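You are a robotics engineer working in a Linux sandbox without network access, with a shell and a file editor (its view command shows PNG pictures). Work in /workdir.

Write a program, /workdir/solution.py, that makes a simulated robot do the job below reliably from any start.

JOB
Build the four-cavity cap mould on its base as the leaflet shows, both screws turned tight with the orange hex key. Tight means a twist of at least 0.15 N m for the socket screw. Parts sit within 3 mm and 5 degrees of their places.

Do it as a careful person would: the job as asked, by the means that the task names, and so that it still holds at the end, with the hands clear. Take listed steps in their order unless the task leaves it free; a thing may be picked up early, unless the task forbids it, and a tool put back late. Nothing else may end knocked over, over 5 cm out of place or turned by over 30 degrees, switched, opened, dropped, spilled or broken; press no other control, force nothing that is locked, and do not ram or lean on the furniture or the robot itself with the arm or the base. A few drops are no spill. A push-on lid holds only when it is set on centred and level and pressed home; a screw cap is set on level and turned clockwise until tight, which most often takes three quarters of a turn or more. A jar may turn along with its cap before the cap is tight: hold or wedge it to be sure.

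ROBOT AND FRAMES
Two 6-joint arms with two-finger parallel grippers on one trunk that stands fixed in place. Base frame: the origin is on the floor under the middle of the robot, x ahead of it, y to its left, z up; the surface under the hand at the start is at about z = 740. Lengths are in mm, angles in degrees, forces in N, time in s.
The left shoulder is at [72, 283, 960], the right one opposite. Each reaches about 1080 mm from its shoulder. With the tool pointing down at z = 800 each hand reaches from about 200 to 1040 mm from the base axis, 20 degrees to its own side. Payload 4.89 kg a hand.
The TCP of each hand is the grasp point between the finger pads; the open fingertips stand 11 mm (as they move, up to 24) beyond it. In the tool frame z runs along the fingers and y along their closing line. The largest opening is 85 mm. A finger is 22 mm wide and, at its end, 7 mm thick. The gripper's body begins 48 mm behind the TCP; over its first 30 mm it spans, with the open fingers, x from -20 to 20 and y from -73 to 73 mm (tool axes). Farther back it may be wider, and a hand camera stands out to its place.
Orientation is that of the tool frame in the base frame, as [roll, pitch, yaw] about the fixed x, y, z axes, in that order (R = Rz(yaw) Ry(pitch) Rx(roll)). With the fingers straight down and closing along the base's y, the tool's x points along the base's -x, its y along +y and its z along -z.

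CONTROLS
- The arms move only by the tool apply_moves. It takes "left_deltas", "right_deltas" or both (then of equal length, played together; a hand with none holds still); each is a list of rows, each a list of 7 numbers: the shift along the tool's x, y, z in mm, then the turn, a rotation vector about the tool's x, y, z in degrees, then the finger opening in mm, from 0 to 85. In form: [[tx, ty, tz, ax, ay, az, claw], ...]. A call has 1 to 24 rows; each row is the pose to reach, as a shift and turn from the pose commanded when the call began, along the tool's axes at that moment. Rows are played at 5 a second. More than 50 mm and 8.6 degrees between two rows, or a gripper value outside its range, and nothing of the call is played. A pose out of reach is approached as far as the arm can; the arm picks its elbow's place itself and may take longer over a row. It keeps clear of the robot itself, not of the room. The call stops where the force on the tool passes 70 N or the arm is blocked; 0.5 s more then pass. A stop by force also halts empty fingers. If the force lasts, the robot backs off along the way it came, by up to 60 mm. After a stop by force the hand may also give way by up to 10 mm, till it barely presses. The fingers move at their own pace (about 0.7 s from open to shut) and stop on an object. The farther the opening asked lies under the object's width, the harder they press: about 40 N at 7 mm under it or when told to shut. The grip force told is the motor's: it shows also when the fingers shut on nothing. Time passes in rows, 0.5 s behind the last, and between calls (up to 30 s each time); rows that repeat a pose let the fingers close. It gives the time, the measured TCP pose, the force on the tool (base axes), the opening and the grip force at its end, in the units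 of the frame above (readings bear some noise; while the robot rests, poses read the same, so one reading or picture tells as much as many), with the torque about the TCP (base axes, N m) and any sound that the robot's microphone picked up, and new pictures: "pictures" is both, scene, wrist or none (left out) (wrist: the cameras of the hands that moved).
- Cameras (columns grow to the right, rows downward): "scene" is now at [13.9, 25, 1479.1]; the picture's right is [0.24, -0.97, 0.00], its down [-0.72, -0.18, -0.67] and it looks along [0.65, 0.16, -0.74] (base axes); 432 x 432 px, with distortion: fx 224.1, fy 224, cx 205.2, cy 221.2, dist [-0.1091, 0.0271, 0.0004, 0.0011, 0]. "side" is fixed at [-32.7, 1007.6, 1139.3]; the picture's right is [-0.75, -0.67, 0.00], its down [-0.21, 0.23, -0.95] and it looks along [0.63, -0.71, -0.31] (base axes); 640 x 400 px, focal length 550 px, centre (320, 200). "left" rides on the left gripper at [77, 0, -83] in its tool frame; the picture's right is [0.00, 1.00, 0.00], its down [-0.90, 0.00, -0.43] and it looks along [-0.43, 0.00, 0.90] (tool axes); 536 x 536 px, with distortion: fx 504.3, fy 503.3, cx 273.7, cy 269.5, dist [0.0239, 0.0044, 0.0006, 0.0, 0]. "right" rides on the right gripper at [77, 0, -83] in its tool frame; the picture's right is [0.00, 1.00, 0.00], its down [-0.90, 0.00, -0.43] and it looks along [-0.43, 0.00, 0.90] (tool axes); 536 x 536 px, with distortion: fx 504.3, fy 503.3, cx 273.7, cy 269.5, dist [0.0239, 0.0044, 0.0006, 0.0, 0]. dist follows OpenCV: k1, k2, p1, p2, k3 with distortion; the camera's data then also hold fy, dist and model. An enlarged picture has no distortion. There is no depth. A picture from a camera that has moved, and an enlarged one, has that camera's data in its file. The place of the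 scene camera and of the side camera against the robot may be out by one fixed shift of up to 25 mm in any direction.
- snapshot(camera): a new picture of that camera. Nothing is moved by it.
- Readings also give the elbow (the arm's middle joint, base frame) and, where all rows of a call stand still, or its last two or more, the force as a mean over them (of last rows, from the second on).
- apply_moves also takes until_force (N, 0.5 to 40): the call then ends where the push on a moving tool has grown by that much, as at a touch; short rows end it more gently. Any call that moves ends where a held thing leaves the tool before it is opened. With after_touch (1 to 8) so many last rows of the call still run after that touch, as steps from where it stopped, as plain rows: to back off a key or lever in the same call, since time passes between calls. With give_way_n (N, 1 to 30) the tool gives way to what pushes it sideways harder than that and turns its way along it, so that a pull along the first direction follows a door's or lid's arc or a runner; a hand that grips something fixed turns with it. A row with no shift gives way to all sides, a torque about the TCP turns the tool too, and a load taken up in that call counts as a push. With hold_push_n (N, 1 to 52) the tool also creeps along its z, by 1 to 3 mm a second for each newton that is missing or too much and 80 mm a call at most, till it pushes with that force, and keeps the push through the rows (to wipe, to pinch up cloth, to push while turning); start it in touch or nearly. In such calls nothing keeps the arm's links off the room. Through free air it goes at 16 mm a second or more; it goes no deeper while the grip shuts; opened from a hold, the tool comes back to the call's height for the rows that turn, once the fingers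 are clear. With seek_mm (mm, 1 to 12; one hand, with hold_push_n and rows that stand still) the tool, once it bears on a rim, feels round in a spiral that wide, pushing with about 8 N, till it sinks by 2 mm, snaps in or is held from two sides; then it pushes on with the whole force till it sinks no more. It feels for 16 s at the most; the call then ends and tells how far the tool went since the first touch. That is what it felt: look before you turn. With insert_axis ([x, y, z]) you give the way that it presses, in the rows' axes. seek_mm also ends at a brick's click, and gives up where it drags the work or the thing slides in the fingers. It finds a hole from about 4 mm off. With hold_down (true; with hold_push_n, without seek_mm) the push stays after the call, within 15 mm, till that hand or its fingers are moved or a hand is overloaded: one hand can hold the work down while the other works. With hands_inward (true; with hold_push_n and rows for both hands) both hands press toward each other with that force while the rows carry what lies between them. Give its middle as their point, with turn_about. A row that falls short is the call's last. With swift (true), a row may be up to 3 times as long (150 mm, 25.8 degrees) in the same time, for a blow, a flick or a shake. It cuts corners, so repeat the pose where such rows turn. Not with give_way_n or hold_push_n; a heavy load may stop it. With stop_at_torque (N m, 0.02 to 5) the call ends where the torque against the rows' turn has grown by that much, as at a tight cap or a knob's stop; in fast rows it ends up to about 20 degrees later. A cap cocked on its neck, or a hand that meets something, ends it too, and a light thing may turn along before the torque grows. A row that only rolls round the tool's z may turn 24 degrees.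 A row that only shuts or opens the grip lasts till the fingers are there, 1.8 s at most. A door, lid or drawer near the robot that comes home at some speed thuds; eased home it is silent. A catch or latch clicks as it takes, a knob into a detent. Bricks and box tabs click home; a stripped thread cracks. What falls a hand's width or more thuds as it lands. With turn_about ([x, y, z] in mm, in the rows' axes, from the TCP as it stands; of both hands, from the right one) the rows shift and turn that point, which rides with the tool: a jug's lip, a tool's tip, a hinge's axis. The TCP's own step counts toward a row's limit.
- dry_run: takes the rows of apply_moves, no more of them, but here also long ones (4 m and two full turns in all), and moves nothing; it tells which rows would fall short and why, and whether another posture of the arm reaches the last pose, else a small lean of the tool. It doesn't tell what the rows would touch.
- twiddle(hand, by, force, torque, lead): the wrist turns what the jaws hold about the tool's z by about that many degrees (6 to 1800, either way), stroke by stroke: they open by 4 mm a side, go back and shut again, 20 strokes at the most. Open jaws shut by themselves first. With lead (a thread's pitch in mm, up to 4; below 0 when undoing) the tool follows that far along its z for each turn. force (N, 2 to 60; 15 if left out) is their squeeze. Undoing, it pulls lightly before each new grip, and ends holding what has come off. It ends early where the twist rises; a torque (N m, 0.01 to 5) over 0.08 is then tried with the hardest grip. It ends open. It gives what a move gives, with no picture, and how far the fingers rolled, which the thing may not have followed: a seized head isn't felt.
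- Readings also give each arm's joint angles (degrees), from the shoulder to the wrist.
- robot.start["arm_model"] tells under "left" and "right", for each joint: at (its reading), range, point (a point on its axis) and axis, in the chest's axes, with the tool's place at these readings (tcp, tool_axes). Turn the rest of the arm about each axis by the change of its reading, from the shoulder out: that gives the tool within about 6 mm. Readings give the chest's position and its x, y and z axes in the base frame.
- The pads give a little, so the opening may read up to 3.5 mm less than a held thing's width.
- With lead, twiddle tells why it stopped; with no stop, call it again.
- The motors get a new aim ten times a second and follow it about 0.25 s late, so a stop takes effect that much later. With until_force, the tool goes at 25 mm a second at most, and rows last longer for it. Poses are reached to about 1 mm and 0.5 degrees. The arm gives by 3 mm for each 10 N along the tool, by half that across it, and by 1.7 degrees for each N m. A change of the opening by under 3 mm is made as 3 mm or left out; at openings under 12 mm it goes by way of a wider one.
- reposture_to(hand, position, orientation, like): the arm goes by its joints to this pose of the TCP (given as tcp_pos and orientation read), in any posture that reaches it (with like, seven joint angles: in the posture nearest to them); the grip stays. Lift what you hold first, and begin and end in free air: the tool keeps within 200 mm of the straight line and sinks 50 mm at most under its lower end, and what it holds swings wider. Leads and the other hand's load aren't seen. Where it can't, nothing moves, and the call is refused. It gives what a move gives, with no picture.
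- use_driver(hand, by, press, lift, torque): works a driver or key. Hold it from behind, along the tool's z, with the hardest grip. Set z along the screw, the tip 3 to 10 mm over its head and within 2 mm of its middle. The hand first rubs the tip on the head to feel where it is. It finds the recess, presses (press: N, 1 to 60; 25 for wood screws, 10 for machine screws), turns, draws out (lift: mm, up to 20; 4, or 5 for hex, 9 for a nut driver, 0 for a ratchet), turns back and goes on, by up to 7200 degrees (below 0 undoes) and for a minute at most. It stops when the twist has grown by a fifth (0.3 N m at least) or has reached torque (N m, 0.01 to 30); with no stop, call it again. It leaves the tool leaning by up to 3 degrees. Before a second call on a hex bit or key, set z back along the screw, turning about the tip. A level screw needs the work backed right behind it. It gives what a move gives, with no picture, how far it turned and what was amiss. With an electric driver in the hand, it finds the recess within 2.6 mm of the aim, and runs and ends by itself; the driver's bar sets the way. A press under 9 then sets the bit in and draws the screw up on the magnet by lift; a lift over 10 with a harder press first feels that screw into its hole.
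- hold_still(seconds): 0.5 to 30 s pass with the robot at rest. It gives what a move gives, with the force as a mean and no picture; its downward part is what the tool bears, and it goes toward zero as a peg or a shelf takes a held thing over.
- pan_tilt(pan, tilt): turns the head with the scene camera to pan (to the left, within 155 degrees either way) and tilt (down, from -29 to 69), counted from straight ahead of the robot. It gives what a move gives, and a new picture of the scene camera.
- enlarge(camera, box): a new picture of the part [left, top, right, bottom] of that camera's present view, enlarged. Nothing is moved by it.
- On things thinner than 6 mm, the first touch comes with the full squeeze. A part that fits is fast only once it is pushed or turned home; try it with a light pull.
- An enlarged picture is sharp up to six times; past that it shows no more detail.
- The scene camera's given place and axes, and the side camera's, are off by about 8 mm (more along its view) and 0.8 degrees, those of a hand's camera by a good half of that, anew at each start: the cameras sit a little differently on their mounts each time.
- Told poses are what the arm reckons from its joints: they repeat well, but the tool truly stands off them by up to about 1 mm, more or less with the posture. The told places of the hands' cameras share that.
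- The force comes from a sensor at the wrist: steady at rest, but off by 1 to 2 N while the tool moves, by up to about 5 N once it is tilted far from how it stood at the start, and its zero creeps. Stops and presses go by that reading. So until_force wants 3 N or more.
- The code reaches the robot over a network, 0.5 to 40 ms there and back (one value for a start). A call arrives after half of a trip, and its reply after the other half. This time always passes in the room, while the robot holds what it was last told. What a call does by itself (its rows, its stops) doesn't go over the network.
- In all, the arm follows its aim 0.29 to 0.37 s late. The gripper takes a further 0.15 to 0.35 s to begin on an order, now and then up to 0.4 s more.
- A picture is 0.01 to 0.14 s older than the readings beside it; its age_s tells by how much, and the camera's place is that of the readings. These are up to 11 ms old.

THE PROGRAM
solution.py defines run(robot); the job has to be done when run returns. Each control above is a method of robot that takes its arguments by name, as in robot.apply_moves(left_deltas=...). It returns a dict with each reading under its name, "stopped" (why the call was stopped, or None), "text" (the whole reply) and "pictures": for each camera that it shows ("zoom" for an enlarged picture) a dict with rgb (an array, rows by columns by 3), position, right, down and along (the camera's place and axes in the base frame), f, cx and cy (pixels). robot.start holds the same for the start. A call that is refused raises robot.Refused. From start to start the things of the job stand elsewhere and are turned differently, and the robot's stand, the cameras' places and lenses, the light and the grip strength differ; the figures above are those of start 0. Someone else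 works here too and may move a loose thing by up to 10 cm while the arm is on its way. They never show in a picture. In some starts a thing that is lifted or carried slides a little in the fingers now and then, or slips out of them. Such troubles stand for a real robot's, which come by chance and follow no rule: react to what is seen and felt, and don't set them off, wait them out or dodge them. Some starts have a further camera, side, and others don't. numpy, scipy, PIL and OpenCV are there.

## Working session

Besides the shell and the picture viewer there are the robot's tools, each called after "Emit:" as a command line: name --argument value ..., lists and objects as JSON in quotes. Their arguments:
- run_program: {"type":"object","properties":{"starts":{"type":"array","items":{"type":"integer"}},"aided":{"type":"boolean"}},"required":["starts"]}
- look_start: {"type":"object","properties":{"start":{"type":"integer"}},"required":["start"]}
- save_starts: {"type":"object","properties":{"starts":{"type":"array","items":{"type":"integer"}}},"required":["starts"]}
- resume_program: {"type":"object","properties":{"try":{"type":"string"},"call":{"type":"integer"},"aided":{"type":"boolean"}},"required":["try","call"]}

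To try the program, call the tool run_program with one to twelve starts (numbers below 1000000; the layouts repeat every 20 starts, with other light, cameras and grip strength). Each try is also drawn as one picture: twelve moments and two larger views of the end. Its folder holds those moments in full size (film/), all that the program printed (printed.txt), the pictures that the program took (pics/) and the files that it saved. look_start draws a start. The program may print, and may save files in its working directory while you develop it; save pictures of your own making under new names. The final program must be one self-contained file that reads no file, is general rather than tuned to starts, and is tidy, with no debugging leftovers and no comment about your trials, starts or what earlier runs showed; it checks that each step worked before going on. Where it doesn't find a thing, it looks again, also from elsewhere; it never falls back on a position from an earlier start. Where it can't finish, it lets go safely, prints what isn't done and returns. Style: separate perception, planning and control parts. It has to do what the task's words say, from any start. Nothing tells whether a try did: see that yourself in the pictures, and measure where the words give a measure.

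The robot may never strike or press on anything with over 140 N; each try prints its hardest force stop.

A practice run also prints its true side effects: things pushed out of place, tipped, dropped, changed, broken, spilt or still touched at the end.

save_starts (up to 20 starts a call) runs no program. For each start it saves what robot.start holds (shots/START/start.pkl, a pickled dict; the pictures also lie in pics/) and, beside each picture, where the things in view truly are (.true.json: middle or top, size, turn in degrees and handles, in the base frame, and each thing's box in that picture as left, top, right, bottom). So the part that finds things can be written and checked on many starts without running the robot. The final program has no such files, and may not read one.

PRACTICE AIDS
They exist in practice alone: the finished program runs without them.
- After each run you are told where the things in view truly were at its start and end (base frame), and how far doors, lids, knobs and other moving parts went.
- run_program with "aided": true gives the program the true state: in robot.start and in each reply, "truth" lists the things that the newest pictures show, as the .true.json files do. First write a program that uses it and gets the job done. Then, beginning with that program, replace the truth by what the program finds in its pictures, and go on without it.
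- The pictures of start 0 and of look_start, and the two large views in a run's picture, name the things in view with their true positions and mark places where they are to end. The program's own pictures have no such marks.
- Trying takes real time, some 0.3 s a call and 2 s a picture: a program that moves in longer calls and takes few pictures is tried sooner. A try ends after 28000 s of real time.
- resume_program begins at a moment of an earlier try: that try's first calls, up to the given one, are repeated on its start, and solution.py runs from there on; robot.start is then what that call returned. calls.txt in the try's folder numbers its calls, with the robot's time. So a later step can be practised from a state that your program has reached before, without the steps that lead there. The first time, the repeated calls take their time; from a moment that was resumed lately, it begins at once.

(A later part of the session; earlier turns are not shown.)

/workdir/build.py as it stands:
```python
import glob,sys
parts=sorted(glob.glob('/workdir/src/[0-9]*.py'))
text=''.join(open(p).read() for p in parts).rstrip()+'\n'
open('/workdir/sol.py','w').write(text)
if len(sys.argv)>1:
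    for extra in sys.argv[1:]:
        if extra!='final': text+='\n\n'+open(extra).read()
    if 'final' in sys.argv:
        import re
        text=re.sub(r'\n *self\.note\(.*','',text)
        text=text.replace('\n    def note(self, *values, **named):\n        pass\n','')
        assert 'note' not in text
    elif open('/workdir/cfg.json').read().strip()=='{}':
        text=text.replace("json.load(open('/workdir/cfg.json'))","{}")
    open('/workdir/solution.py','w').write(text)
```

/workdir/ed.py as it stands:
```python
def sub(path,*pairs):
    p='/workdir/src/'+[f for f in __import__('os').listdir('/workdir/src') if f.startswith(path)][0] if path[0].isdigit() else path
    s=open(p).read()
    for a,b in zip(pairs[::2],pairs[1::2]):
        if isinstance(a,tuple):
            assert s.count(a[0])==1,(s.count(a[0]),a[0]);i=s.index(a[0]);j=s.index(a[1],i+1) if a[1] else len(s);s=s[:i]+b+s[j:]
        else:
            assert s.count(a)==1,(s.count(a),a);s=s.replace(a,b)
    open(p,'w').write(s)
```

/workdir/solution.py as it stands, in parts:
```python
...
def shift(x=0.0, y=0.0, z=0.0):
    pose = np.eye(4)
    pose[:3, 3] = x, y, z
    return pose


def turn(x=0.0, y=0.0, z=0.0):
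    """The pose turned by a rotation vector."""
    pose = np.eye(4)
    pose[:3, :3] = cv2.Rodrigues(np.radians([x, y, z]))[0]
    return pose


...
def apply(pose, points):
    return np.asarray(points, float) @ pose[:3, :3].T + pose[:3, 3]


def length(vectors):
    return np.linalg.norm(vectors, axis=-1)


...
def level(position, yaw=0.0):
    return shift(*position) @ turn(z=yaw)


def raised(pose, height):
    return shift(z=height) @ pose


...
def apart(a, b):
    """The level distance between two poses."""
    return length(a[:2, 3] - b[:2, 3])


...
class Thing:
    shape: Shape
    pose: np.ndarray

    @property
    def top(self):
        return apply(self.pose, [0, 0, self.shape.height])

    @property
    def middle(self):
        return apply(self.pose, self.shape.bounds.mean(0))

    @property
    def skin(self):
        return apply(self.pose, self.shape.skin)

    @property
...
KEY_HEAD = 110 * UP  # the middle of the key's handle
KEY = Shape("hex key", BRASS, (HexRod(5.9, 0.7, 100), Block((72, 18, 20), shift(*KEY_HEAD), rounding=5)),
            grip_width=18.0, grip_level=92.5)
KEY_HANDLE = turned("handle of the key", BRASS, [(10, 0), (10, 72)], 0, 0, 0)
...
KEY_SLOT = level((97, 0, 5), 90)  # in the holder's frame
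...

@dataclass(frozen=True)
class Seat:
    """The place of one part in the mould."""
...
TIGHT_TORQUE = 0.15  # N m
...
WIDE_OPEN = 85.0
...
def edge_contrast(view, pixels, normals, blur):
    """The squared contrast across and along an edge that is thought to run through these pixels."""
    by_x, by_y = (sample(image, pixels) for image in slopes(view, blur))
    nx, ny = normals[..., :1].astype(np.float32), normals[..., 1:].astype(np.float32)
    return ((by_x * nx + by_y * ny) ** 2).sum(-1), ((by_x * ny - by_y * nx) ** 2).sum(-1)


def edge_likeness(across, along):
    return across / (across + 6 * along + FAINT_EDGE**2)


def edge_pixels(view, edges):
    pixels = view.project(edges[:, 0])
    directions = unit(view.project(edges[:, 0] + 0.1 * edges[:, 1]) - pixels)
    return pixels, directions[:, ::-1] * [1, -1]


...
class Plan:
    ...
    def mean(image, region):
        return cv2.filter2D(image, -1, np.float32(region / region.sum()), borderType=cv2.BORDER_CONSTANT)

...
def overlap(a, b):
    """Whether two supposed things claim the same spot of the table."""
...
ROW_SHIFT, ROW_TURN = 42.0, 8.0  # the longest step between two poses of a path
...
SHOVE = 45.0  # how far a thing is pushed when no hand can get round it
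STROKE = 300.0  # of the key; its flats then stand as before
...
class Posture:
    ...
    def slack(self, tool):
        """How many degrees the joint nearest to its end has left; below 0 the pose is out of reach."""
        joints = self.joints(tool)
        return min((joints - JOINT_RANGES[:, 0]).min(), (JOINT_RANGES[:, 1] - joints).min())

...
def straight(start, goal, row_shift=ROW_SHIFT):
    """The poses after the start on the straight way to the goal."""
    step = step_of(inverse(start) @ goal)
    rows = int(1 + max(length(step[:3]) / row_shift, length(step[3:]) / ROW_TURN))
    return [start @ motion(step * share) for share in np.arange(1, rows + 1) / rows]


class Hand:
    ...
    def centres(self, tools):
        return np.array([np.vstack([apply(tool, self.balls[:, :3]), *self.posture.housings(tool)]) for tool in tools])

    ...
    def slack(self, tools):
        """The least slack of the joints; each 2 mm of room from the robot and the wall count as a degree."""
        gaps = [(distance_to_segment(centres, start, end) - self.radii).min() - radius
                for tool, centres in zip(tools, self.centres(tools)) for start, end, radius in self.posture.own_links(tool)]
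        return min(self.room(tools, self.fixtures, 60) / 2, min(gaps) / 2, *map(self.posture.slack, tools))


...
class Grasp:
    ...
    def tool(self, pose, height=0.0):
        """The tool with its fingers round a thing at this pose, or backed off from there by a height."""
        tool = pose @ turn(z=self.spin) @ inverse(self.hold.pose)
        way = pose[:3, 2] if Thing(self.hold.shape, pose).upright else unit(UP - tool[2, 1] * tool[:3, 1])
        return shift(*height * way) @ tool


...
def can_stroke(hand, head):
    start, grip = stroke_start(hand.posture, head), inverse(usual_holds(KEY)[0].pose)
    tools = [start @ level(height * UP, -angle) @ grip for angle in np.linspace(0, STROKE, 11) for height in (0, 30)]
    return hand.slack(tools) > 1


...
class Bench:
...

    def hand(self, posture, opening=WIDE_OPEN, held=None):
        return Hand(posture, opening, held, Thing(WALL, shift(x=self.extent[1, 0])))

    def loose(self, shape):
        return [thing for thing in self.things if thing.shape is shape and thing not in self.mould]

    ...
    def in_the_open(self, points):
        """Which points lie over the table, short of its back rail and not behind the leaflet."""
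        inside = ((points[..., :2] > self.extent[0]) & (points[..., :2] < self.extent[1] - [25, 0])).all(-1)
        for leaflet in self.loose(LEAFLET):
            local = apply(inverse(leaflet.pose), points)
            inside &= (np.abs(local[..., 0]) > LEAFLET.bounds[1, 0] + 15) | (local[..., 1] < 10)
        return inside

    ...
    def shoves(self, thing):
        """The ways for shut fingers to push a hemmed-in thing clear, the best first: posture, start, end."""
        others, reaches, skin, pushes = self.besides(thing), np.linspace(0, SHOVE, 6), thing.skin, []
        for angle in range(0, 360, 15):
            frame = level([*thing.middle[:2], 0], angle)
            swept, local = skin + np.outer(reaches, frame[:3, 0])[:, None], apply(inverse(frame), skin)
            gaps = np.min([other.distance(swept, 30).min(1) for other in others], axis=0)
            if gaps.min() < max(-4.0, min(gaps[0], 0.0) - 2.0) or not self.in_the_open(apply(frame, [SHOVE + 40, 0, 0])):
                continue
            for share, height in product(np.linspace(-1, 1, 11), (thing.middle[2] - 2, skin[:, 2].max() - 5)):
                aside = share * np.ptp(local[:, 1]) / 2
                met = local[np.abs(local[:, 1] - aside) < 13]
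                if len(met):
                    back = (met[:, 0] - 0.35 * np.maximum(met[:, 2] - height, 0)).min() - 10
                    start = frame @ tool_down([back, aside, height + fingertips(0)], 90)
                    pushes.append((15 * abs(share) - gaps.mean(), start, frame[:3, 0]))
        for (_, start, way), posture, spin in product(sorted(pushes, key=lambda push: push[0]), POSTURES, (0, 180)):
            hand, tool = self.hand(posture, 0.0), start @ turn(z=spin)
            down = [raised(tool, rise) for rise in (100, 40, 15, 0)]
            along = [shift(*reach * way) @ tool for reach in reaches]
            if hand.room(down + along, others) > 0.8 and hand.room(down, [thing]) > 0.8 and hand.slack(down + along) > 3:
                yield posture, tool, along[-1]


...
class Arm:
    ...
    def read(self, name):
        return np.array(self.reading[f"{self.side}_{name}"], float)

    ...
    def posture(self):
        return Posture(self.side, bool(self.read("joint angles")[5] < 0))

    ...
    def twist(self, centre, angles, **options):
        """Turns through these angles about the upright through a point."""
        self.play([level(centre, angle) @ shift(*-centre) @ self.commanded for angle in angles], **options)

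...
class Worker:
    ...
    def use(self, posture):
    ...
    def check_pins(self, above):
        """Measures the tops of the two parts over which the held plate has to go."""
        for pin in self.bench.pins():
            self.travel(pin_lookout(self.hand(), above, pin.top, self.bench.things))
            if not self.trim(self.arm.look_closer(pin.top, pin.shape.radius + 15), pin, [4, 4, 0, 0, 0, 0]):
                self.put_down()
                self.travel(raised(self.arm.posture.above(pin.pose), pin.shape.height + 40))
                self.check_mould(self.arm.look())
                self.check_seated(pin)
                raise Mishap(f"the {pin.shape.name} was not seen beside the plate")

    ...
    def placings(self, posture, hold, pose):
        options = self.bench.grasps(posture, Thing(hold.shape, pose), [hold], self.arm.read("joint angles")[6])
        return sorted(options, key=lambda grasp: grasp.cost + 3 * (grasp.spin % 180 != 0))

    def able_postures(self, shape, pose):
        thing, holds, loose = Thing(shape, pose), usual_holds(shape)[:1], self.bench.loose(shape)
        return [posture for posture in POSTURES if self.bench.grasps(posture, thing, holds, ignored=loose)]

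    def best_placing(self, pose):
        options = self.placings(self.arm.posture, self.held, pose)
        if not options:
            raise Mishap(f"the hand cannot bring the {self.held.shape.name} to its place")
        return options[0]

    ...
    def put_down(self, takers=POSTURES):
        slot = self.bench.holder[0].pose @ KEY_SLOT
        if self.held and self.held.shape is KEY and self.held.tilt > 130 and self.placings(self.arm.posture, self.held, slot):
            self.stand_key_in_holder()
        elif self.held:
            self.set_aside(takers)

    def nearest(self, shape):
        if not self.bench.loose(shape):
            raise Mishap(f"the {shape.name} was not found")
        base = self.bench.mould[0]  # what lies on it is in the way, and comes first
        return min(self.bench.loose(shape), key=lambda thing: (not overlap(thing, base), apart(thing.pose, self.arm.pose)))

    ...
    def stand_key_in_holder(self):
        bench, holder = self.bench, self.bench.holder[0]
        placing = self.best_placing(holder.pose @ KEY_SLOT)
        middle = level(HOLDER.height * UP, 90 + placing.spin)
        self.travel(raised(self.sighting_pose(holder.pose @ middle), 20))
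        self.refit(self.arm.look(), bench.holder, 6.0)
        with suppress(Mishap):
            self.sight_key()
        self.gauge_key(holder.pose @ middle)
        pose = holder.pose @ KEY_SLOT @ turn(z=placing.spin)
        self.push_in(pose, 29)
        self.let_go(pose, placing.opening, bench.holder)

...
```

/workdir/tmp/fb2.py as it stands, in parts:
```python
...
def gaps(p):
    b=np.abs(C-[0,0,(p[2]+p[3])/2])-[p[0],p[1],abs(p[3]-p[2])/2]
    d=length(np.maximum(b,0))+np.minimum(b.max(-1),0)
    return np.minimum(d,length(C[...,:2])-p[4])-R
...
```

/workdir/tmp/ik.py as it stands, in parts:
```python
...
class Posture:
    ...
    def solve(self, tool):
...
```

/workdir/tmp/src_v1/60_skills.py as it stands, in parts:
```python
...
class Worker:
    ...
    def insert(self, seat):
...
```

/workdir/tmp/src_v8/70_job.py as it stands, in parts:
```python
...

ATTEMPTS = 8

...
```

```bash
cd /workdir && sed -n '201,$p' src/30_perception.py
```

```text
    def pixels(self, outlines, step):
        return np.vstack([view.project(apply(self.move(step), edges[:, 0])) for view, edges in outlines.items()])

    def likeness(self, outlines, step, shifts, blur, most):
        """For each further shift after a step, the share of the edges that the views show."""
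        parts = []
        for view, edges in outlines.items():
            edges = carried(edges[:: 1 + len(edges) // most], self.move(step))
            pixels = view.project(edges[:, 0] + (shifts @ self.pivot[:3, :3].T)[:, None])
            parts.append(edge_likeness(*edge_contrast(view, pixels, edge_pixels(view, edges)[1], round(max(0.8, blur), 1))))
        return np.hstack(parts).mean(1)

    def grids(self, outlines):
        """The shifts and the turns to try: each axis spaced by what it alone changes in the pictures."""
        axes, pixels = np.flatnonzero(self.leeway > 0.5), self.pixels(outlines, np.zeros(6))
        flows = [(self.pixels(outlines, np.eye(6)[axis]) - pixels).ravel() for axis in axes]
        own_flows = np.abs(np.diag(np.linalg.qr(np.transpose(flows), mode="r"))) / np.sqrt(len(pixels))
        values = [[0.0]] * 6
        for axis, flow in zip(axes, own_flows):
            spacing = min(8.0, self.grain / self.pixel / max(flow, 1e-6))
            count = np.round(self.leeway[axis] / spacing - 0.2)
            values[axis] = np.arange(-count, count + 1) * spacing
        return np.array(list(product(*values[:3]))), np.array(list(product(*values[3:])))

    def likely_steps(self, wanted=4):
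        """Tries a grid of shifts and turns against the blurred pictures."""
        if not (unturned := self.outlines(np.zeros(6))):
            return []
        (shifts, rotations), ranked = self.grids(unturned), []
        for rotation in rotations:
            step = np.r_[0, 0, 0, rotation]
            if outlines := self.outlines(step) if length(rotation) > 6 else unturned:
                scores = self.likeness(outlines, step, shifts, 0.45 * self.grain / self.pixel, 200)
                for _ in range(2):
                    top = scores.argmax()
                    ranked.append((scores[top], np.r_[shifts[top], rotation]))
                    scores[length(shifts - shifts[top]) < 2.1 * self.grain] = 0
        return [step for score, step in sorted(ranked, key=lambda pair: -pair[0])[:wanted] if score and step.any()]

    def refined(self, step, bands=(1.5, 1.2, 0.9, 0.7, 0.7)):
        """Draws the model onto the nearest edges in ever narrower bands, by robust least squares."""
        if not (outlines := self.outlines(step)):
            return Fit(np.eye(4))
        noise = np.hypot(0.3, 0.15 / self.pixel)
        stiffness = np.diag(np.maximum(self.leeway / 2, 1e-4) ** -2)
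        for band in np.maximum(np.array(bands) * self.grain / self.pixel, 2.0):
            matches = [match_edges(view, carried(edges, self.move(step)), band) for view, edges in outlines.items()]
            targets, normals, weights = map(np.concatenate, zip(*matches))

            def misses(trial):
                return ((self.pixels(outlines, trial) - targets) * normals).sum(1)

            miss = misses(step)
            slope = np.array([misses(step + 0.01 * axis) - miss for axis in np.eye(6)]).T / 0.01
            for _ in range(3):
                trust = weights / (1 + (miss / max(1.2, band / 3)) ** 2) * 30 / len(miss) / noise**2
                change = np.linalg.solve(slope.T * trust @ slope + stiffness, -slope.T * trust @ miss - stiffness @ step)
                step, miss = step + change, miss + slope @ change
        support, = self.likeness(outlines, step, np.zeros((1, 3)), 0.2 / self.pixel, 2000)
        return Fit(self.move(step), float(support), len(miss))


def colour_share(view, thing, colour):
    """How much of a thing shows a colour; of one that stands, how much of its top face."""
    shape = thing.shape
    flat = np.array(list(product(*np.linspace(*shape.bounds[:, :2], 25).T, [shape.height])))
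    points = apply(thing.pose, flat[shape.on_top_face(flat[:, :2])] if thing.upright else shape.flesh)
    points = points[view.shows(points)]
    return np.mean(view.colours_at(points) == colour) if len(points) else 0.0


class Plan:
    """The views laid together on one level plane, as seen from straight above."""

    def __init__(self, views, height, cell):
        reached = [view.on_level(view.size * corner, height)[:2] for view in views for corner in product((0, 1), repeat=2)]
        low, high = np.min(reached, axis=0), np.max(reached, axis=0)
        xs, ys = np.meshgrid(np.arange(low[0], high[0], cell), np.arange(low[1], high[1], cell))
        self.points = np.dstack([xs, ys, np.full(xs.shape, height)])
        self.layers = [np.where(view.shows(self.points), view.colours_at(self.points), 255) for view in views]
        self.covers = np.sum([layer != 255 for layer in self.layers], axis=0)

    def share(self, colour):
        votes = np.sum([layer == colour for layer in self.layers], axis=0)
        return (votes / np.maximum(self.covers, 1)).astype(np.float32)


def colour_patches(views, shape, table, wanted):
    """Poses at which a patch of the shape's colour has about the outline of its top."""
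    cell = 1.5 if shape.round else 4.0
    plan = Plan(views, table + shape.height, cell)
    own, seen = plan.share(shape.colour), (plan.covers > 0).astype(np.float32)
    steps = np.arange(-(half := int((length(shape.bounds[1, :2]) + 20) / cell)), half + 1) * cell
    best, best_yaw = np.zeros_like(own), np.zeros_like(own)

    def mean(image, region):
        return cv2.filter2D(image, -1, np.float32(region / region.sum()), borderType=cv2.BORDER_CONSTANT)

    for yaw in [0] if shape.round else range(0, 180, 3):
        flat = np.dstack(np.meshgrid(steps, steps)) @ turn(z=yaw)[:2, :2]
        face, beyond = shape.on_top_face(flat), shape.beyond_outline(flat)
        around = (beyond > 1.5 * cell) & (beyond < 4.5 * cell)
        score = mean(own, face) / np.maximum(mean(seen, face), 0.7)
        score *= mean(seen - own, around) / np.maximum(mean(seen, around), 0.7)
        best_yaw[score > best] = yaw
        best = np.maximum(best, score)
    poses = []
    while len(poses) < wanted and best.max() > 0.3:
        top = np.unravel_index(best.argmax(), best.shape)
        poses.append(level([*plan.points[top][:2], table], best_yaw[top]))
        best[length(plan.points - plan.points[top]) < max(14.0, 0.3 * shape.bounds[1, 0])] = 0
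    return poses


def on_table(view, things, reach, others=()):
    """Fits things that rest together at a known height. An uncalibrated camera needs more leeway."""
    first, slack = things[0], 0.0 if view.camera.calibrated else 1.0
    yaw = reach / 4 if not first.shape.round else 3 * reach * abs(np.sin(np.radians(first.tilt)))
    pivot = first.pose if first.upright else level(first.middle)
    return Locator([view], things, pivot, [reach, reach, 18 * slack, slack / 2, slack / 2, yaw], others).best()


def vanished(views, thing, others):
    """Whether the views show the place of a thing, but not the thing."""
    fits = [on_table(view, [thing], 2.0, others) for view in views if view.shows(thing.middle[None])[0]]
    counts = [fit.count * (fit.count >= 25) for fit in fits]
    return sum(counts) >= 60 and np.average([fit.support for fit in fits], weights=counts) < 0.25


def wood_share(view, thing):
    """How much of the table just around a standing thing shows as bare wood."""
    low, high = thing.shape.bounds[:, :2]
    flat = np.array(list(product(*np.linspace(low - 14, high + 14, 12).T)))
    rim = flat[np.maximum(low - flat, flat - high).max(1) > 13]
    points = apply(thing.pose, np.c_[rim, np.zeros(len(rim))])
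    points = points[view.shows(points)]
    return np.mean(view.colours_at(points) == WOOD) if len(points) else 0.0


def sighting(views, things, others=()):
    """Checks a supposed group of standing things. Gives a merit, and its first thing where the views show it."""
    counts, merits, found = [], [], []
    for view in views:
        fit = on_table(view, things, 12.0, others)
        if fit.count >= 25:
            first = moved(things, fit.move)[0]
            ray = first.top - view.eye
            foot = first.pose[:3, 3] + ray * (things[0].top - first.top)[2] / ray[2]
            colour = 1.0 if first.shape is LEAFLET else colour_share(view, first, first.shape.colour)
            counts.append(fit.count)
            merits.append(fit.support * min(1.0, colour / 0.5) * min(1.0, wood_share(view, first) / 0.35))
            found.append(Thing(first.shape, level(foot, bearing(first.pose[:2, 0]))))
    if not found:
        return 0.0, things[0]
    return np.average(merits, weights=counts), found[np.argmax(np.multiply(counts, merits))]


def leaflet_poses(views, table):
    """Poses at which red spots lie as the rings printed on the leaflet do."""
    plan = Plan(views, table + PRINTED_RINGS[:, 2].mean(), 2.0)
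    count, labels = cv2.connectedComponents(cv2.dilate(np.uint8(plan.share(RED) > 0), np.ones((3, 3))))
    spots = np.array([plan.points[labels == label].mean(0) for label in range(1, count)])
    rings, poses = PRINTED_RINGS * [1, 1, 0], []
    for first, last in permutations(spots, 2):
        pose = level([*first[:2], table], bearing(last - first) - bearing(rings[2] - rings[0])) @ shift(*-rings[0])
        if all(length((spots - ring)[:, :2]).min() < 22 for ring in apply(pose, rings)):
            poses.append(pose)
    return poses


def large_candidates(views, group, table):
    shape, own = group[0].shape, moved(group, inverse(group[0].pose))
    if shape is LEAFLET:
        poses = leaflet_poses(views, table)
    else:
        markers = {shape, *[thing.shape for thing in group if thing.shape.holes and not thing.shape.round][-1:]}
        poses = [pose @ turn(z=yaw) for marker in markers for pose in colour_patches(views, marker, table, 4)
                 for yaw in ((0, 180) if len(group) > 1 else (0,))]
    return [sighting(views, moved(own, pose)) for pose in poses]


def small_candidates(view, shape, table, others):
    trials = [Thing(shape, pose) for pose in colour_patches([view], shape, table, 10)]
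    sightings = [sighting([view], [trial], others) for trial in trials
                 if not any(overlap(trial, other) for other in others)]
    return [(merit - 0.15, thing) for merit, thing in sightings]


def overlap(a, b):
    """Whether two supposed things claim the same spot of the table."""
    def within(first, second):
        low, high = second.shape.bounds
        spot = apply(inverse(second.pose), [*first.middle[:2], second.middle[2]])
        return ((spot > low) & (spot < high)).all()

    return within(a, b) or within(b, a) or length((a.middle - b.middle)[:2]) < 17


def discover(views, lost, table, known):
    """Looks for the lost groups standing on the table. Gives those that it finds, moved to where they are."""
    found = []
    for small in (False, True):
        candidates = []
        for shape, group in {group[0].shape: group for group in lost if group[0].shape.round == small}.items():
            if small:
                candidates += members(small_candidates(view, shape, table, known + members(found)) for view in views)
            else:
                candidates += large_candidates(views, group, table)
        for merit, first in sorted(candidates, key=lambda entry: -entry[0]):
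            wanted = [group for group in lost if group[0].shape is first.shape and group not in found]
            taken = any(overlap(first, other) for other in known + members(found))
            if wanted and merit > 0.4 and not taken:
                move_things(wanted[0], first.pose @ inverse(wanted[0][0].pose))
                found.append(wanted[0])
    return found


def silhouettes(view, things):
    mask = np.zeros(view.rgb.shape[:2], np.uint8)
    for thing in things:
        for solid in thing.shape.solids:
            pixels = view.project(apply(thing.pose, np.vstack(solid.edges(1000 * UP))[:, 0]))
            cv2.fillConvexPoly(mask, cv2.convexHull(np.clip(pixels, -9999, 9999).astype(np.int32)), 1)
    return cv2.dilate(mask, np.ones((9, 9))) > 0


def blind_to(view, things):
    """A copy of the view in which soft shadows and the edges of the things and of the fingers do not count."""
    blind = copy(view)
    fine, broad = (length(np.dstack(slopes(view, blur))) for blur in (0.8, 3.0))
    blind.heeded = view.beside_fingers & (fine > 0.55 * broad)
    for point, direction in visible_edges(view, things):
        start, end = view.project(point + np.outer((-2.5, 2.5), direction)).round().astype(int).tolist()
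        cv2.line(blind.heeded, start, end, 0, 4)
    return blind


def edge_maps(view, directions=12):
    """For edges of each direction, how much every pixel looks like one."""
    pixels = np.dstack(np.meshgrid(*map(np.arange, view.size)))
    normals = [turn(z=angle)[:2, 0] for angle in np.arange(directions) * 180 / directions]
    return np.array([edge_likeness(*edge_contrast(view, pixels, normal, 1.0)) ** 2 for normal in normals])


def every_way_up(shape, spot):
    """Poses of a round shape, its middle at a spot and its axis in all directions."""
    spacing = np.clip(330 / np.hypot(shape.radius, shape.height / 2), 9, 18)
    return [level(spot, yaw) @ turn(y=tilt) @ shift(z=-shape.height / 2)
            for tilt in np.linspace(0, 180, 2 * int(90 / spacing) + 1) if tilt < 91 or not shape.reversible
            for yaw in np.linspace(0, 360, int(1.01 + 360 * np.sin(np.radians(tilt)) / spacing), endpoint=False)]


def freely_fitted(views, thing, others):
    """Draws a thing onto the edges of several views, free to shift and lean. Gives the fit and the moved thing."""
    for bands in ((4, 3, 2, 1.5), (1.5, 1, 0.7)):
        pivot, leeway = thing.pose @ shift(*thing.shape.bounds.mean(0)), [8, 8, 8, 25, 25, 0 if thing.shape.round else 25]
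        fit = Locator(views, [thing], pivot, leeway, others).refined(np.zeros(6), bands)
        thing, = moved([thing], fit.move)
    return fit, thing


class Search:
    """Looks for a stray thing, lying anyhow, among the edges that no known thing accounts for."""

    def __init__(self, views, known, table):
        self.views, self.known, self.table = [blind_to(view, known) for view in views], known, table
        self.maps = {view: edge_maps(view) for view in self.views}

    def suspect_spots(self, shape, allowed, wanted):
        """The allowed points at which the views agree on stray edges beside the shape's colour."""
        alike = [thing for thing in self.known if thing.shape is LEAFLET
                 or thing.shape.colour == shape.colour and (thing.shape.round or thing.shape is KEY)]
        floor = Plan(self.views, self.table, 4.0).points
        points = np.vstack([floor + height * UP for height in np.arange(8, max(95, shape.height + 50), 10)])
        logs, covers = np.zeros((2, *points.shape[:2]))
        for view, maps in self.maps.items():
            coloured = cv2.dilate(np.uint8(view.colours == shape.colour), np.ones((7, 7)))
            edges = maps.reshape(2, 2, -1, *maps.shape[1:]).max(2) * coloured * ~silhouettes(view, alike)
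            spread = np.array([[cv2.GaussianBlur(one, (0, 0), 12) for one in half] for half in edges])
            crossing = np.sqrt(spread.prod(0)).sum(0)
            shown = view.shows(points)
            logs += shown * np.log(0.003 + sample(crossing, view.project(points)))
            covers += shown
        scores = np.exp((logs - 2.4) / (covers + 0.4)) * allowed(points) * (1 - (points[..., 2] - self.table) / 400)
        spots = []
        while len(spots) < wanted and scores.max() > 0.008:
            spots.append(points[np.unravel_index(scores.argmax(), scores.shape)])
            scores[length((points - spots[-1])[..., :2]) < 40] = 0
        return spots

    def slide(self, shape, poses, spot, wanted):
        """Shifts each trial pose to where it suits the views best. Gives the best few that differ."""
        steps = 2.0 * np.arange(-(count := min(22, 8 + shape.height // 4)), count + 1)
        shifts, lookups, ranked = np.array(list(product(steps, steps, range(-16, 17, 2)))), {}, []
        for view, maps in self.maps.items():
            flows = np.round((view.project(spot + shifts) - view.project(spot)) / 2).astype(int)
            reach = np.abs(flows).max()
            coarse = [np.pad(cv2.GaussianBlur(cv2.dilate(one, np.ones((3, 3))), (0, 0), 2)[::2, ::2], reach) for one in maps]
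            lookups[view] = sliding_window_view(np.array(coarse), [2 * reach + 1] * 2, (1, 2)), (flows + reach).T
        for pose in poses:
            total, count = np.zeros(len(shifts)), 50
            for view, (windows, (columns, rows)) in lookups.items():
                pixels, normals = edge_pixels(view, visible_edges(view, [Thing(shape, pose)]))
                directions = np.round(bearing(normals.T) / 180 * len(windows)).astype(int) % len(windows)
                x, y = np.round(pixels / 2).astype(int).T
                total, count = total + windows[directions, y, x].sum(0)[rows, columns], count + len(pixels)
            ranked.append((total.max() / count, shift(*shifts[total.argmax()]) @ pose))
        best = []
        for score, pose in sorted(ranked, key=lambda pair: -pair[0]):
            if len(best) < wanted and all(length(apply(pose, shape.bounds) - apply(other, shape.bounds)).max() > 9 for other in best):
                best.append(pose)
        return best

    def judged(self, thing):
        """Refines a supposed thing. Gives a merit, and the thing where the views show it."""
        fit, thing = freely_fitted(self.views, thing, self.known)
        enough = max(len(thing.shape.skin) * 0.6, sum(len(visible_edges(view, [thing])) for view in self.views) * 0.6)
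        colour = max(colour_share(view, thing, thing.shape.colour) for view in self.views)
        sound = fit.count > 60 and thing.skin[:, 2].min() > self.table - 5
        return sound * fit.support * min(1.0, fit.count / enough) * min(1.0, colour / 0.4), thing

    def candidates(self, shape, spot):
        if shape.round:
            trials = every_way_up(shape, spot)
            trials += [raised(trials[end], height) for end in (0, -1) for height in (-25, 25, 45)]
        elif shape is KEY:
            trials = [handle @ shift(z=KEY_HANDLE.height / 2) @ turn(y=90) @ turn(x=roll) @ turn(y=skew) @ shift(*-KEY_HEAD)
                      for handle in self.slide(KEY_HANDLE, every_way_up(KEY_HANDLE, spot), spot, 1)
                      for roll in range(0, 360, 6) for skew in (-4, 0, 4)]
        else:
            seeds = members(colour_patches(self.views, shape, self.table + height, 1) for height in (5, 30, 55))
            trials = [seed @ turn(y=pitch) @ turn(x=roll)
                      for seed in seeds for pitch in range(-15, 16, 5) for roll in range(-36, 37, 12)]
        return [self.judged(Thing(shape, pose)) for pose in self.slide(shape, trials, spot, 8)]


def calibrate(camera, views, things):
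    """Finds how the camera sits on its mount, so that all views agree on where the things are.

    Gives the move that brings each thing to its place; all share one rise, that of the table.
    """
    def moves(values):
        return [thing.pose @ level([x, y, values[6]], yaw) @ inverse(thing.pose)
                for thing, (x, y, yaw) in zip(things, values[7:].reshape(-1, 3))]

    def misses(values):
        camera.mount, placed = motion(values[:6]), moves(values)
        return np.concatenate([values / spread] + [
            weights * ((view.project(apply(placed[index], points)) - targets) * normals).sum(1)
            for view, index, points, targets, normals, weights in matches])

    spread = np.r_[[30.0] * 3, [3.0] * 3, 3.0, np.ravel([[60, 60, 0.01 if t.shape.round else 10] for t in things])]
    values = np.zeros(len(spread))
    for reach in (14.0, 2.0):
        matches = []
        placed = [Thing(thing.shape, move @ thing.pose) for thing, move in zip(things, moves(values))]
        for view, (index, thing) in product(views, enumerate(placed)):
            others = [other for other in placed if other is not thing]
            fit = on_table(view, [thing], reach, others)
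            if fit.count >= 40 and fit.support > 0.4:
                edges = visible_edges(view, moved([thing], fit.move), others)
                targets, normals, weights = match_edges(view, edges, 2.5)
                points = apply(things[index].pose @ inverse(fit.move @ thing.pose), edges[:, 0])
                matches.append((view, index, points, targets, normals, np.sqrt(weights * 50 / len(edges))))
        values = least_squares(misses, values, loss="soft_l1", f_scale=0.3, x_scale="jac", max_nfev=15).x
        camera.mount, camera.calibrated = motion(values[:6]), True
    return moves(values)
```

```bash
cd /workdir && sed -i 's/^ATTEMPTS = 8/ATTEMPTS = 10/' src/70_job.py && python3 build.py final && cat > lint.py <<'EOF'
import ast,re,builtins,sys
src=open('/workdir/solution.py').read()
tree=ast.parse(src)
names=[]
for n in ast.walk(tree):
    if isinstance(n,(ast.FunctionDef,ast.ClassDef)): names.append(n.name)
for n in tree.body:
    if isinstance(n,ast.Assign):
        for t in n.targets:
            names+= [x.id for x in ast.walk(t) if isinstance(x,ast.Name)]
    if isinstance(n,(ast.Import,ast.ImportFrom)):
        names+=[a.asname or a.name for a in n.names]
print('unused',[n for n in set(names) if len(re.findall(r'\b'+n+r'\b',src))<2 and not n.startswith('__')])
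for f in ast.walk(tree):
    if isinstance(f,ast.FunctionDef):
        st={x.id for x in ast.walk(f) if isinstance(x,ast.Name) and isinstance(x.ctx,ast.Store)}|{a.arg for a in f.args.args}
        ld={x.id for x in ast.walk(f) if isinstance(x,ast.Name) and isinstance(x.ctx,ast.Load)}
        u=st-ld-{'_','self'}
        if u: print('unused local',f.name,u)
import importlib.util
spec=importlib.util.spec_from_file_location('s','/workdir/solution.py'); m=importlib.util.module_from_spec(spec); sys.modules['s']=m; spec.loader.exec_module(m)
import symtable
def walk(t):
    for s in t.get_symbols():
        if s.is_global() and s.is_referenced() and not hasattr(m,s.get_name()) and not hasattr(builtins,s.get_name()): print('undefined',t.get_name(),s.get_name())
    for c in t.get_children(): walk(c)
walk(symtable.symtable(src,'s','exec'))
L=src.split('\n')
print(len(L),'lines; >120:',sum(len(l)>120 for l in L))
for i,l in enumerate(L):
    if len(l)>120: print(i+1,len(l),l.strip()[:150])
EOF
python3 lint.py
```

```text
unused []
unused local slide {'score'}
undefined top x
undefined top self
2242 lines; >120: 20
630 124 parts.append(edge_likeness(*edge_contrast(view, pixels, edge_pixels(view, edges)[1], round(max(0.8, blur), 1))))
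677 121 change = np.linalg.solve(slope.T * trust @ slope + stiffness, -slope.T * trust @ miss - stiffness @ step)
696 123 reached = [view.on_level(view.size * corner, height)[:2] for view in views for corner in product((0, 1), repeat=2)]
876 122 pivot, leeway = thing.pose @ shift(*thing.shape.bounds.mean(0)), [8, 8, 8, 25, 25, 0 if thing.shape.round else 25]
918 125 coarse = [np.pad(cv2.GaussianBlur(cv2.dilate(one, np.ones((3, 3))), (0, 0), 2)[::2, ::2], reach) for one in maps]
930 134 if len(best) < wanted and all(length(apply(pose, shape.bounds) - apply(other, shape.bounds)).max() > 9 for other in best):
947 124 trials = [handle @ shift(z=KEY_HANDLE.height / 2) @ turn(y=90) @ turn(x=roll) @ turn(y=skew) @ shift(*-KEY_HEAD)
1081 121 rows = int(1 + max(length([change[0], arc, change[2]]) / ROW_SHIFT, (change[3] + length(change[4:])) / ROW_TURN))
1129 124 for tool, centres in zip(tools, self.centres(tools)) for start, end, radius in self.posture.own_links(tool)]
1440 121 settled = thing if not 1 < thing.tilt < 60 else Thing(held.shape, level([*thing.middle[:2], self.table]))
1471 125 slack = hand.slack([tool, raised(tool, 100 if posture.flipped else max(100, self.table + 195 - tool[2, 3]))])
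1472 124 room = slack > 1.5 and hand.room([grasp.tool(thing.pose, height) for height in (0, 15, 35, 60, 90)], others)
1493 121 if gaps.min() < max(-4.0, min(gaps[0], 0.0) - 2.0) or not self.in_the_open(apply(frame, [SHOVE + 40, 0, 0])):
1506 121 if hand.room(down + along, others) > 0.8 and hand.room(down, [thing]) > 0.8 and hand.slack(down + along) > 3:
1770 130 side = min(self.arms, key=lambda side: abs(length((Posture(side).root - spot)[:2]) - 560) - 120 * (side == self.arm.side))
1948 125 """Feels down for as long as the held thing gets lower. Until its seat guides it, it is set straight if it slides."""
2046 126 if self.held and self.held.shape is KEY and self.held.tilt > 130 and self.placings(self.arm.posture, self.held, slot):
2055 123 return min(self.bench.loose(shape), key=lambda thing: (not overlap(thing, base), apart(thing.pose, self.arm.pose)))
2134 124 self.arm.twist(head[:3, 3], np.linspace(0, -STROKE / 2, 19)[1:], hold_push_n=8, stop_at_torque=2 * TIGHT_TORQUE)
2143 158 able = [posture for posture in self.able_postures(KEY, bench.holder[0].pose @ KEY_SLOT) if can_stroke(bench.hand(posture, KEY.grip_width), screw.top)]
```

```bash
cd /workdir && cat > tmp/e1.py <<'EOF'
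import sys; sys.path.insert(0,'/workdir')
from ed import sub
sub('30',
'''            parts.append(edge_likeness(*edge_contrast(view, pixels, edge_pixels(view, edges)[1], round(max(0.8, blur), 1))))
''','''            contrast = edge_contrast(view, pixels, edge_pixels(view, edges)[1], round(max(0.8, blur), 1))
            parts.append(edge_likeness(*contrast))
''',
'''                change = np.linalg.solve(slope.T * trust @ slope + stiffness, -slope.T * trust @ miss - stiffness @ step)
''','''                weighted = slope.T * trust
                change = np.linalg.solve(weighted @ slope + stiffness, -weighted @ miss - stiffness @ step)
''',
'''[:2] for view in views for corner in product((0, 1), repeat=2)]''','''[:2]
                   for view in views for corner in product((0, 1), repeat=2)]''',
'''    for bands in ((4, 3, 2, 1.5), (1.5, 1, 0.7)):
        pivot, leeway = thing.pose @ shift(*thing.shape.bounds.mean(0)), [8, 8, 8, 25, 25, 0 if thing.shape.round else 25]
''','''    leeway = [8, 8, 8, 25, 25, 0 if thing.shape.round else 25]
    for bands in ((4, 3, 2, 1.5), (1.5, 1, 0.7)):
        pivot = thing.pose @ shift(*thing.shape.bounds.mean(0))
''',
'''[::2, ::2], reach) for one in maps]''','''[::2, ::2], reach)
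                      for one in maps]''',
'''        for score, pose in sorted(ranked, key=lambda pair: -pair[0]):
            if len(best) < wanted and all(length(apply(pose, shape.bounds) - apply(other, shape.bounds)).max() > 9 for other in best):
''','''        for _, pose in sorted(ranked, key=lambda pair: -pair[0]):
            corners = apply(pose, shape.bounds)
            if len(best) < wanted and all(length(corners - apply(other, shape.bounds)).max() > 9 for other in best):
''',
'''            trials = [handle @ shift(z=KEY_HANDLE.height / 2) @ turn(y=90) @ turn(x=roll) @ turn(y=skew) @ shift(*-KEY_HEAD)
''','''            across = shift(z=KEY_HANDLE.height / 2) @ turn(y=90)
            trials = [handle @ across @ turn(x=roll) @ turn(y=skew) @ shift(*-KEY_HEAD)
''')
sub('40',
'''        rows = int(1 + max(length([change[0], arc, change[2]]) / ROW_SHIFT, (change[3] + length(change[4:])) / ROW_TURN))
''','''        rows = rows_for(length([change[0], arc, change[2]]), change[3] + length(change[4:]))
''',
'''    rows = int(1 + max(length(step[:3]) / row_shift, length(step[3:]) / ROW_TURN))
''','''    rows = rows_for(length(step[:3]), length(step[3:]), row_shift)
''',
'''@dataclass(frozen=True)
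class Posture:''','''def rows_for(distance, angle, row_shift=ROW_SHIFT):
    return int(1 + max(distance / row_shift, angle / ROW_TURN))


@dataclass(frozen=True)
class Posture:''',
'''self.centres(tools)) for start, end, radius in''','''self.centres(tools))
                for start, end, radius in''',
'''                settled = thing if not 1 < thing.tilt < 60 else Thing(held.shape, level([*thing.middle[:2], self.table]))
''','''                settled = Thing(held.shape, level([*thing.middle[:2], self.table])) if 1 < thing.tilt < 60 else thing
''',
'''                slack = hand.slack([tool, raised(tool, 100 if posture.flipped else max(100, self.table + 195 - tool[2, 3]))])
                room = slack > 1.5 and hand.room([grasp.tool(thing.pose, height) for height in (0, 15, 35, 60, 90)], others)
''','''                lift = 100 if posture.flipped else max(100, self.table + 195 - tool[2, 3])
                if (slack := hand.slack([tool, raised(tool, lift)])) <= 1.5:
                    continue
                room = hand.room([grasp.tool(thing.pose, height) for height in (0, 15, 35, 60, 90)], others)
''',
'''            if gaps.min() < max(-4.0, min(gaps[0], 0.0) - 2.0) or not self.in_the_open(apply(frame, [SHOVE + 40, 0, 0])):
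''','''            blocked = gaps.min() < max(-4.0, min(gaps[0], 0.0) - 2.0)
            if blocked or not self.in_the_open(apply(frame, [SHOVE + 40, 0, 0])):
''',
'''            along = [shift(*reach * way) @ tool for reach in reaches]
            if hand.room(down + along, others) > 0.8 and hand.room(down, [thing]) > 0.8 and hand.slack(down + along) > 3:
                yield posture, tool, along[-1]
''','''            path = down + [shift(*reach * way) @ tool for reach in reaches]
            if hand.room(path, others) > 0.8 and hand.room(down, [thing]) > 0.8 and hand.slack(path) > 3:
                yield posture, tool, path[-1]
''')
sub('60',
'''        side = min(self.arms, key=lambda side: abs(length((Posture(side).root - spot)[:2]) - 560) - 120 * (side == self.arm.side))
        self.use(Posture(side))
''','''        stretch = {side: abs(length((Posture(side).root - spot)[:2]) - 560) for side in self.arms}
        self.use(Posture(min(stretch, key=lambda side: stretch[side] - 120 * (side == self.arm.side))))
''',
'''"""Feels down for as long as the held thing gets lower. Until its seat guides it, it is set straight if it slides."""''',
'''"""Feels down while the held thing gets lower. Until its seat guides it, it is set straight if it slides."""''',
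'''        slot = self.bench.holder[0].pose @ KEY_SLOT
        if self.held and self.held.shape is KEY and self.held.tilt > 130 and self.placings(self.arm.posture, self.held, slot):
            self.stand_key_in_holder()
        elif self.held:
''','''        held, slot = self.held, self.bench.key_slot
        if held and held.shape is KEY and held.tilt > 130 and self.placings(self.arm.posture, held, slot):
            self.stand_key_in_holder()
        elif held:
''',
'''        return min(self.bench.loose(shape), key=lambda thing: (not overlap(thing, base), apart(thing.pose, self.arm.pose)))
''','''        return min(self.bench.loose(shape),
                   key=lambda thing: (not overlap(thing, base), apart(thing.pose, self.arm.pose)))
''',
'''        for _ in range(2):
            self.arm.twist(head[:3, 3], np.linspace(0, -STROKE / 2, 19)[1:], hold_push_n=8, stop_at_torque=2 * TIGHT_TORQUE)
''','''        half_stroke = np.linspace(0, -STROKE / 2, 19)[1:]
        for _ in range(2):
            self.arm.twist(head[:3, 3], half_stroke, hold_push_n=8, stop_at_torque=2 * TIGHT_TORQUE)
''',
'''        able = [posture for posture in self.able_postures(KEY, bench.holder[0].pose @ KEY_SLOT) if can_stroke(bench.hand(posture, KEY.grip_width), screw.top)]
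''','''        able = [posture for posture in self.able_postures(KEY, bench.key_slot)
                if can_stroke(bench.hand(posture, KEY.grip_width), screw.top)]
''',
'''        slot = self.bench.holder[0].pose @ KEY_SLOT
        self.put_down()
        if not self.nearest(KEY).upright or apart(self.nearest(KEY).pose, slot) > 6:
''','''        self.put_down()
        key, slot = self.nearest(KEY), self.bench.key_slot
        if not key.upright or apart(key.pose, slot) > 6:
''',
'self.best_placing(holder.pose @ KEY_SLOT)','self.best_placing(bench.key_slot)',
'pose = holder.pose @ KEY_SLOT @ turn(z=placing.spin)','pose = bench.key_slot @ turn(z=placing.spin)')
sub('40','''    def hand(self, posture, opening=WIDE_OPEN''','''    @property
    def key_slot(self):
        return self.holder[0].pose @ KEY_SLOT

    def hand(self, posture, opening=WIDE_OPEN''')
EOF
python3 tmp/e1.py && python3 build.py final && python3 lint.py && cp -r src tmp/src_v9 && sed -n '/def pick/,/def placings/p' solution.py && sed -n '/def press_home/,/def set_aside/p' solution.py && tail -60 solution.py | head -20
```

```text
unused []
undefined top x
undefined top self
2264 lines; >120: 0
    def pick(self, thing, postures, holds):
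        """Lifts a thing by one of the holds. Tells whether any of the postures could get at it."""
        grasp, shape = self.approach(thing, postures, holds), thing.shape
        if not grasp:
            return False
        tool = grasp.tool(thing.pose)
        self.feel(tool, 6, 4.0)
        arrived = self.arm.pose[2, 3] < tool[2, 3] + 2.5
        if arrived:
            self.arm.set_claw(0)
        if not grasp.hold.spanned_by(self.arm.opening):
            self.arm.set_claw(grasp.opening)
            self.glide(grasp.tool(thing.pose, 70))
            self.bench.refused.append((grasp.posture, tool))
            self.bench.mislay(thing)
            raise Mishap(f"the fingers did not {'close on' if arrived else 'get round'} the {shape.name}")
        offset = (inverse(self.arm.pose) @ thing.pose - grasp.hold.pose) @ np.r_[shape.waist, 1]
        self.bench.take(thing)
        self.held = Hold(shape, shift(offset[0], 0, offset[2]) @ grasp.hold.pose, grasp.hold.width)
        self.glide(grasp.tool(thing.pose, 45))
        return True

    def placings(self, posture, hold, pose):
    def press_home(self, thing):
        """Presses on a round thing with a fingertip on each side of its bore. Tells whether it is home."""
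        arm, opening = self.arm, sum(2 * radius + 2 for _, radius in thing.shape.holes)
        tool = tool_down(thing.top + fingertips(opening) * UP, lean_and_heading(arm.commanded)[1])
        arm.claw = opening
        if not arm.glide(raised(tool, 30)):
            return False
        self.feel(raised(tool, -7), 10)
        for effort in (partial(arm.seek, 1.5, 15), partial(arm.push, 30)):
            if (arm.pose - tool)[2, 3] > HOME:
                effort()
        gap = (arm.pose - tool)[2, 3]
        arm.glide(raised(tool, 45))
        arm.set_claw(thing.shape.grip_width + 16)
        return -5 < gap < HOME

    def set_aside(self, takers):
        placing = self.best_placing(bench.key_slot)
        middle = level(HOLDER.height * UP, 90 + placing.spin)
        self.travel(raised(self.sighting_pose(holder.pose @ middle), 20))
        self.refit(self.arm.look(), bench.holder, 6.0)
        with suppress(Mishap):
            self.sight_key()
        self.gauge_key(holder.pose @ middle)
        pose = bench.key_slot @ turn(z=placing.spin)
        self.push_in(pose, 29)
        self.let_go(pose, placing.opening, bench.holder)


# ======================================================================================
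# The job
# ======================================================================================

ATTEMPTS = 10


def persist(worker, step):
```

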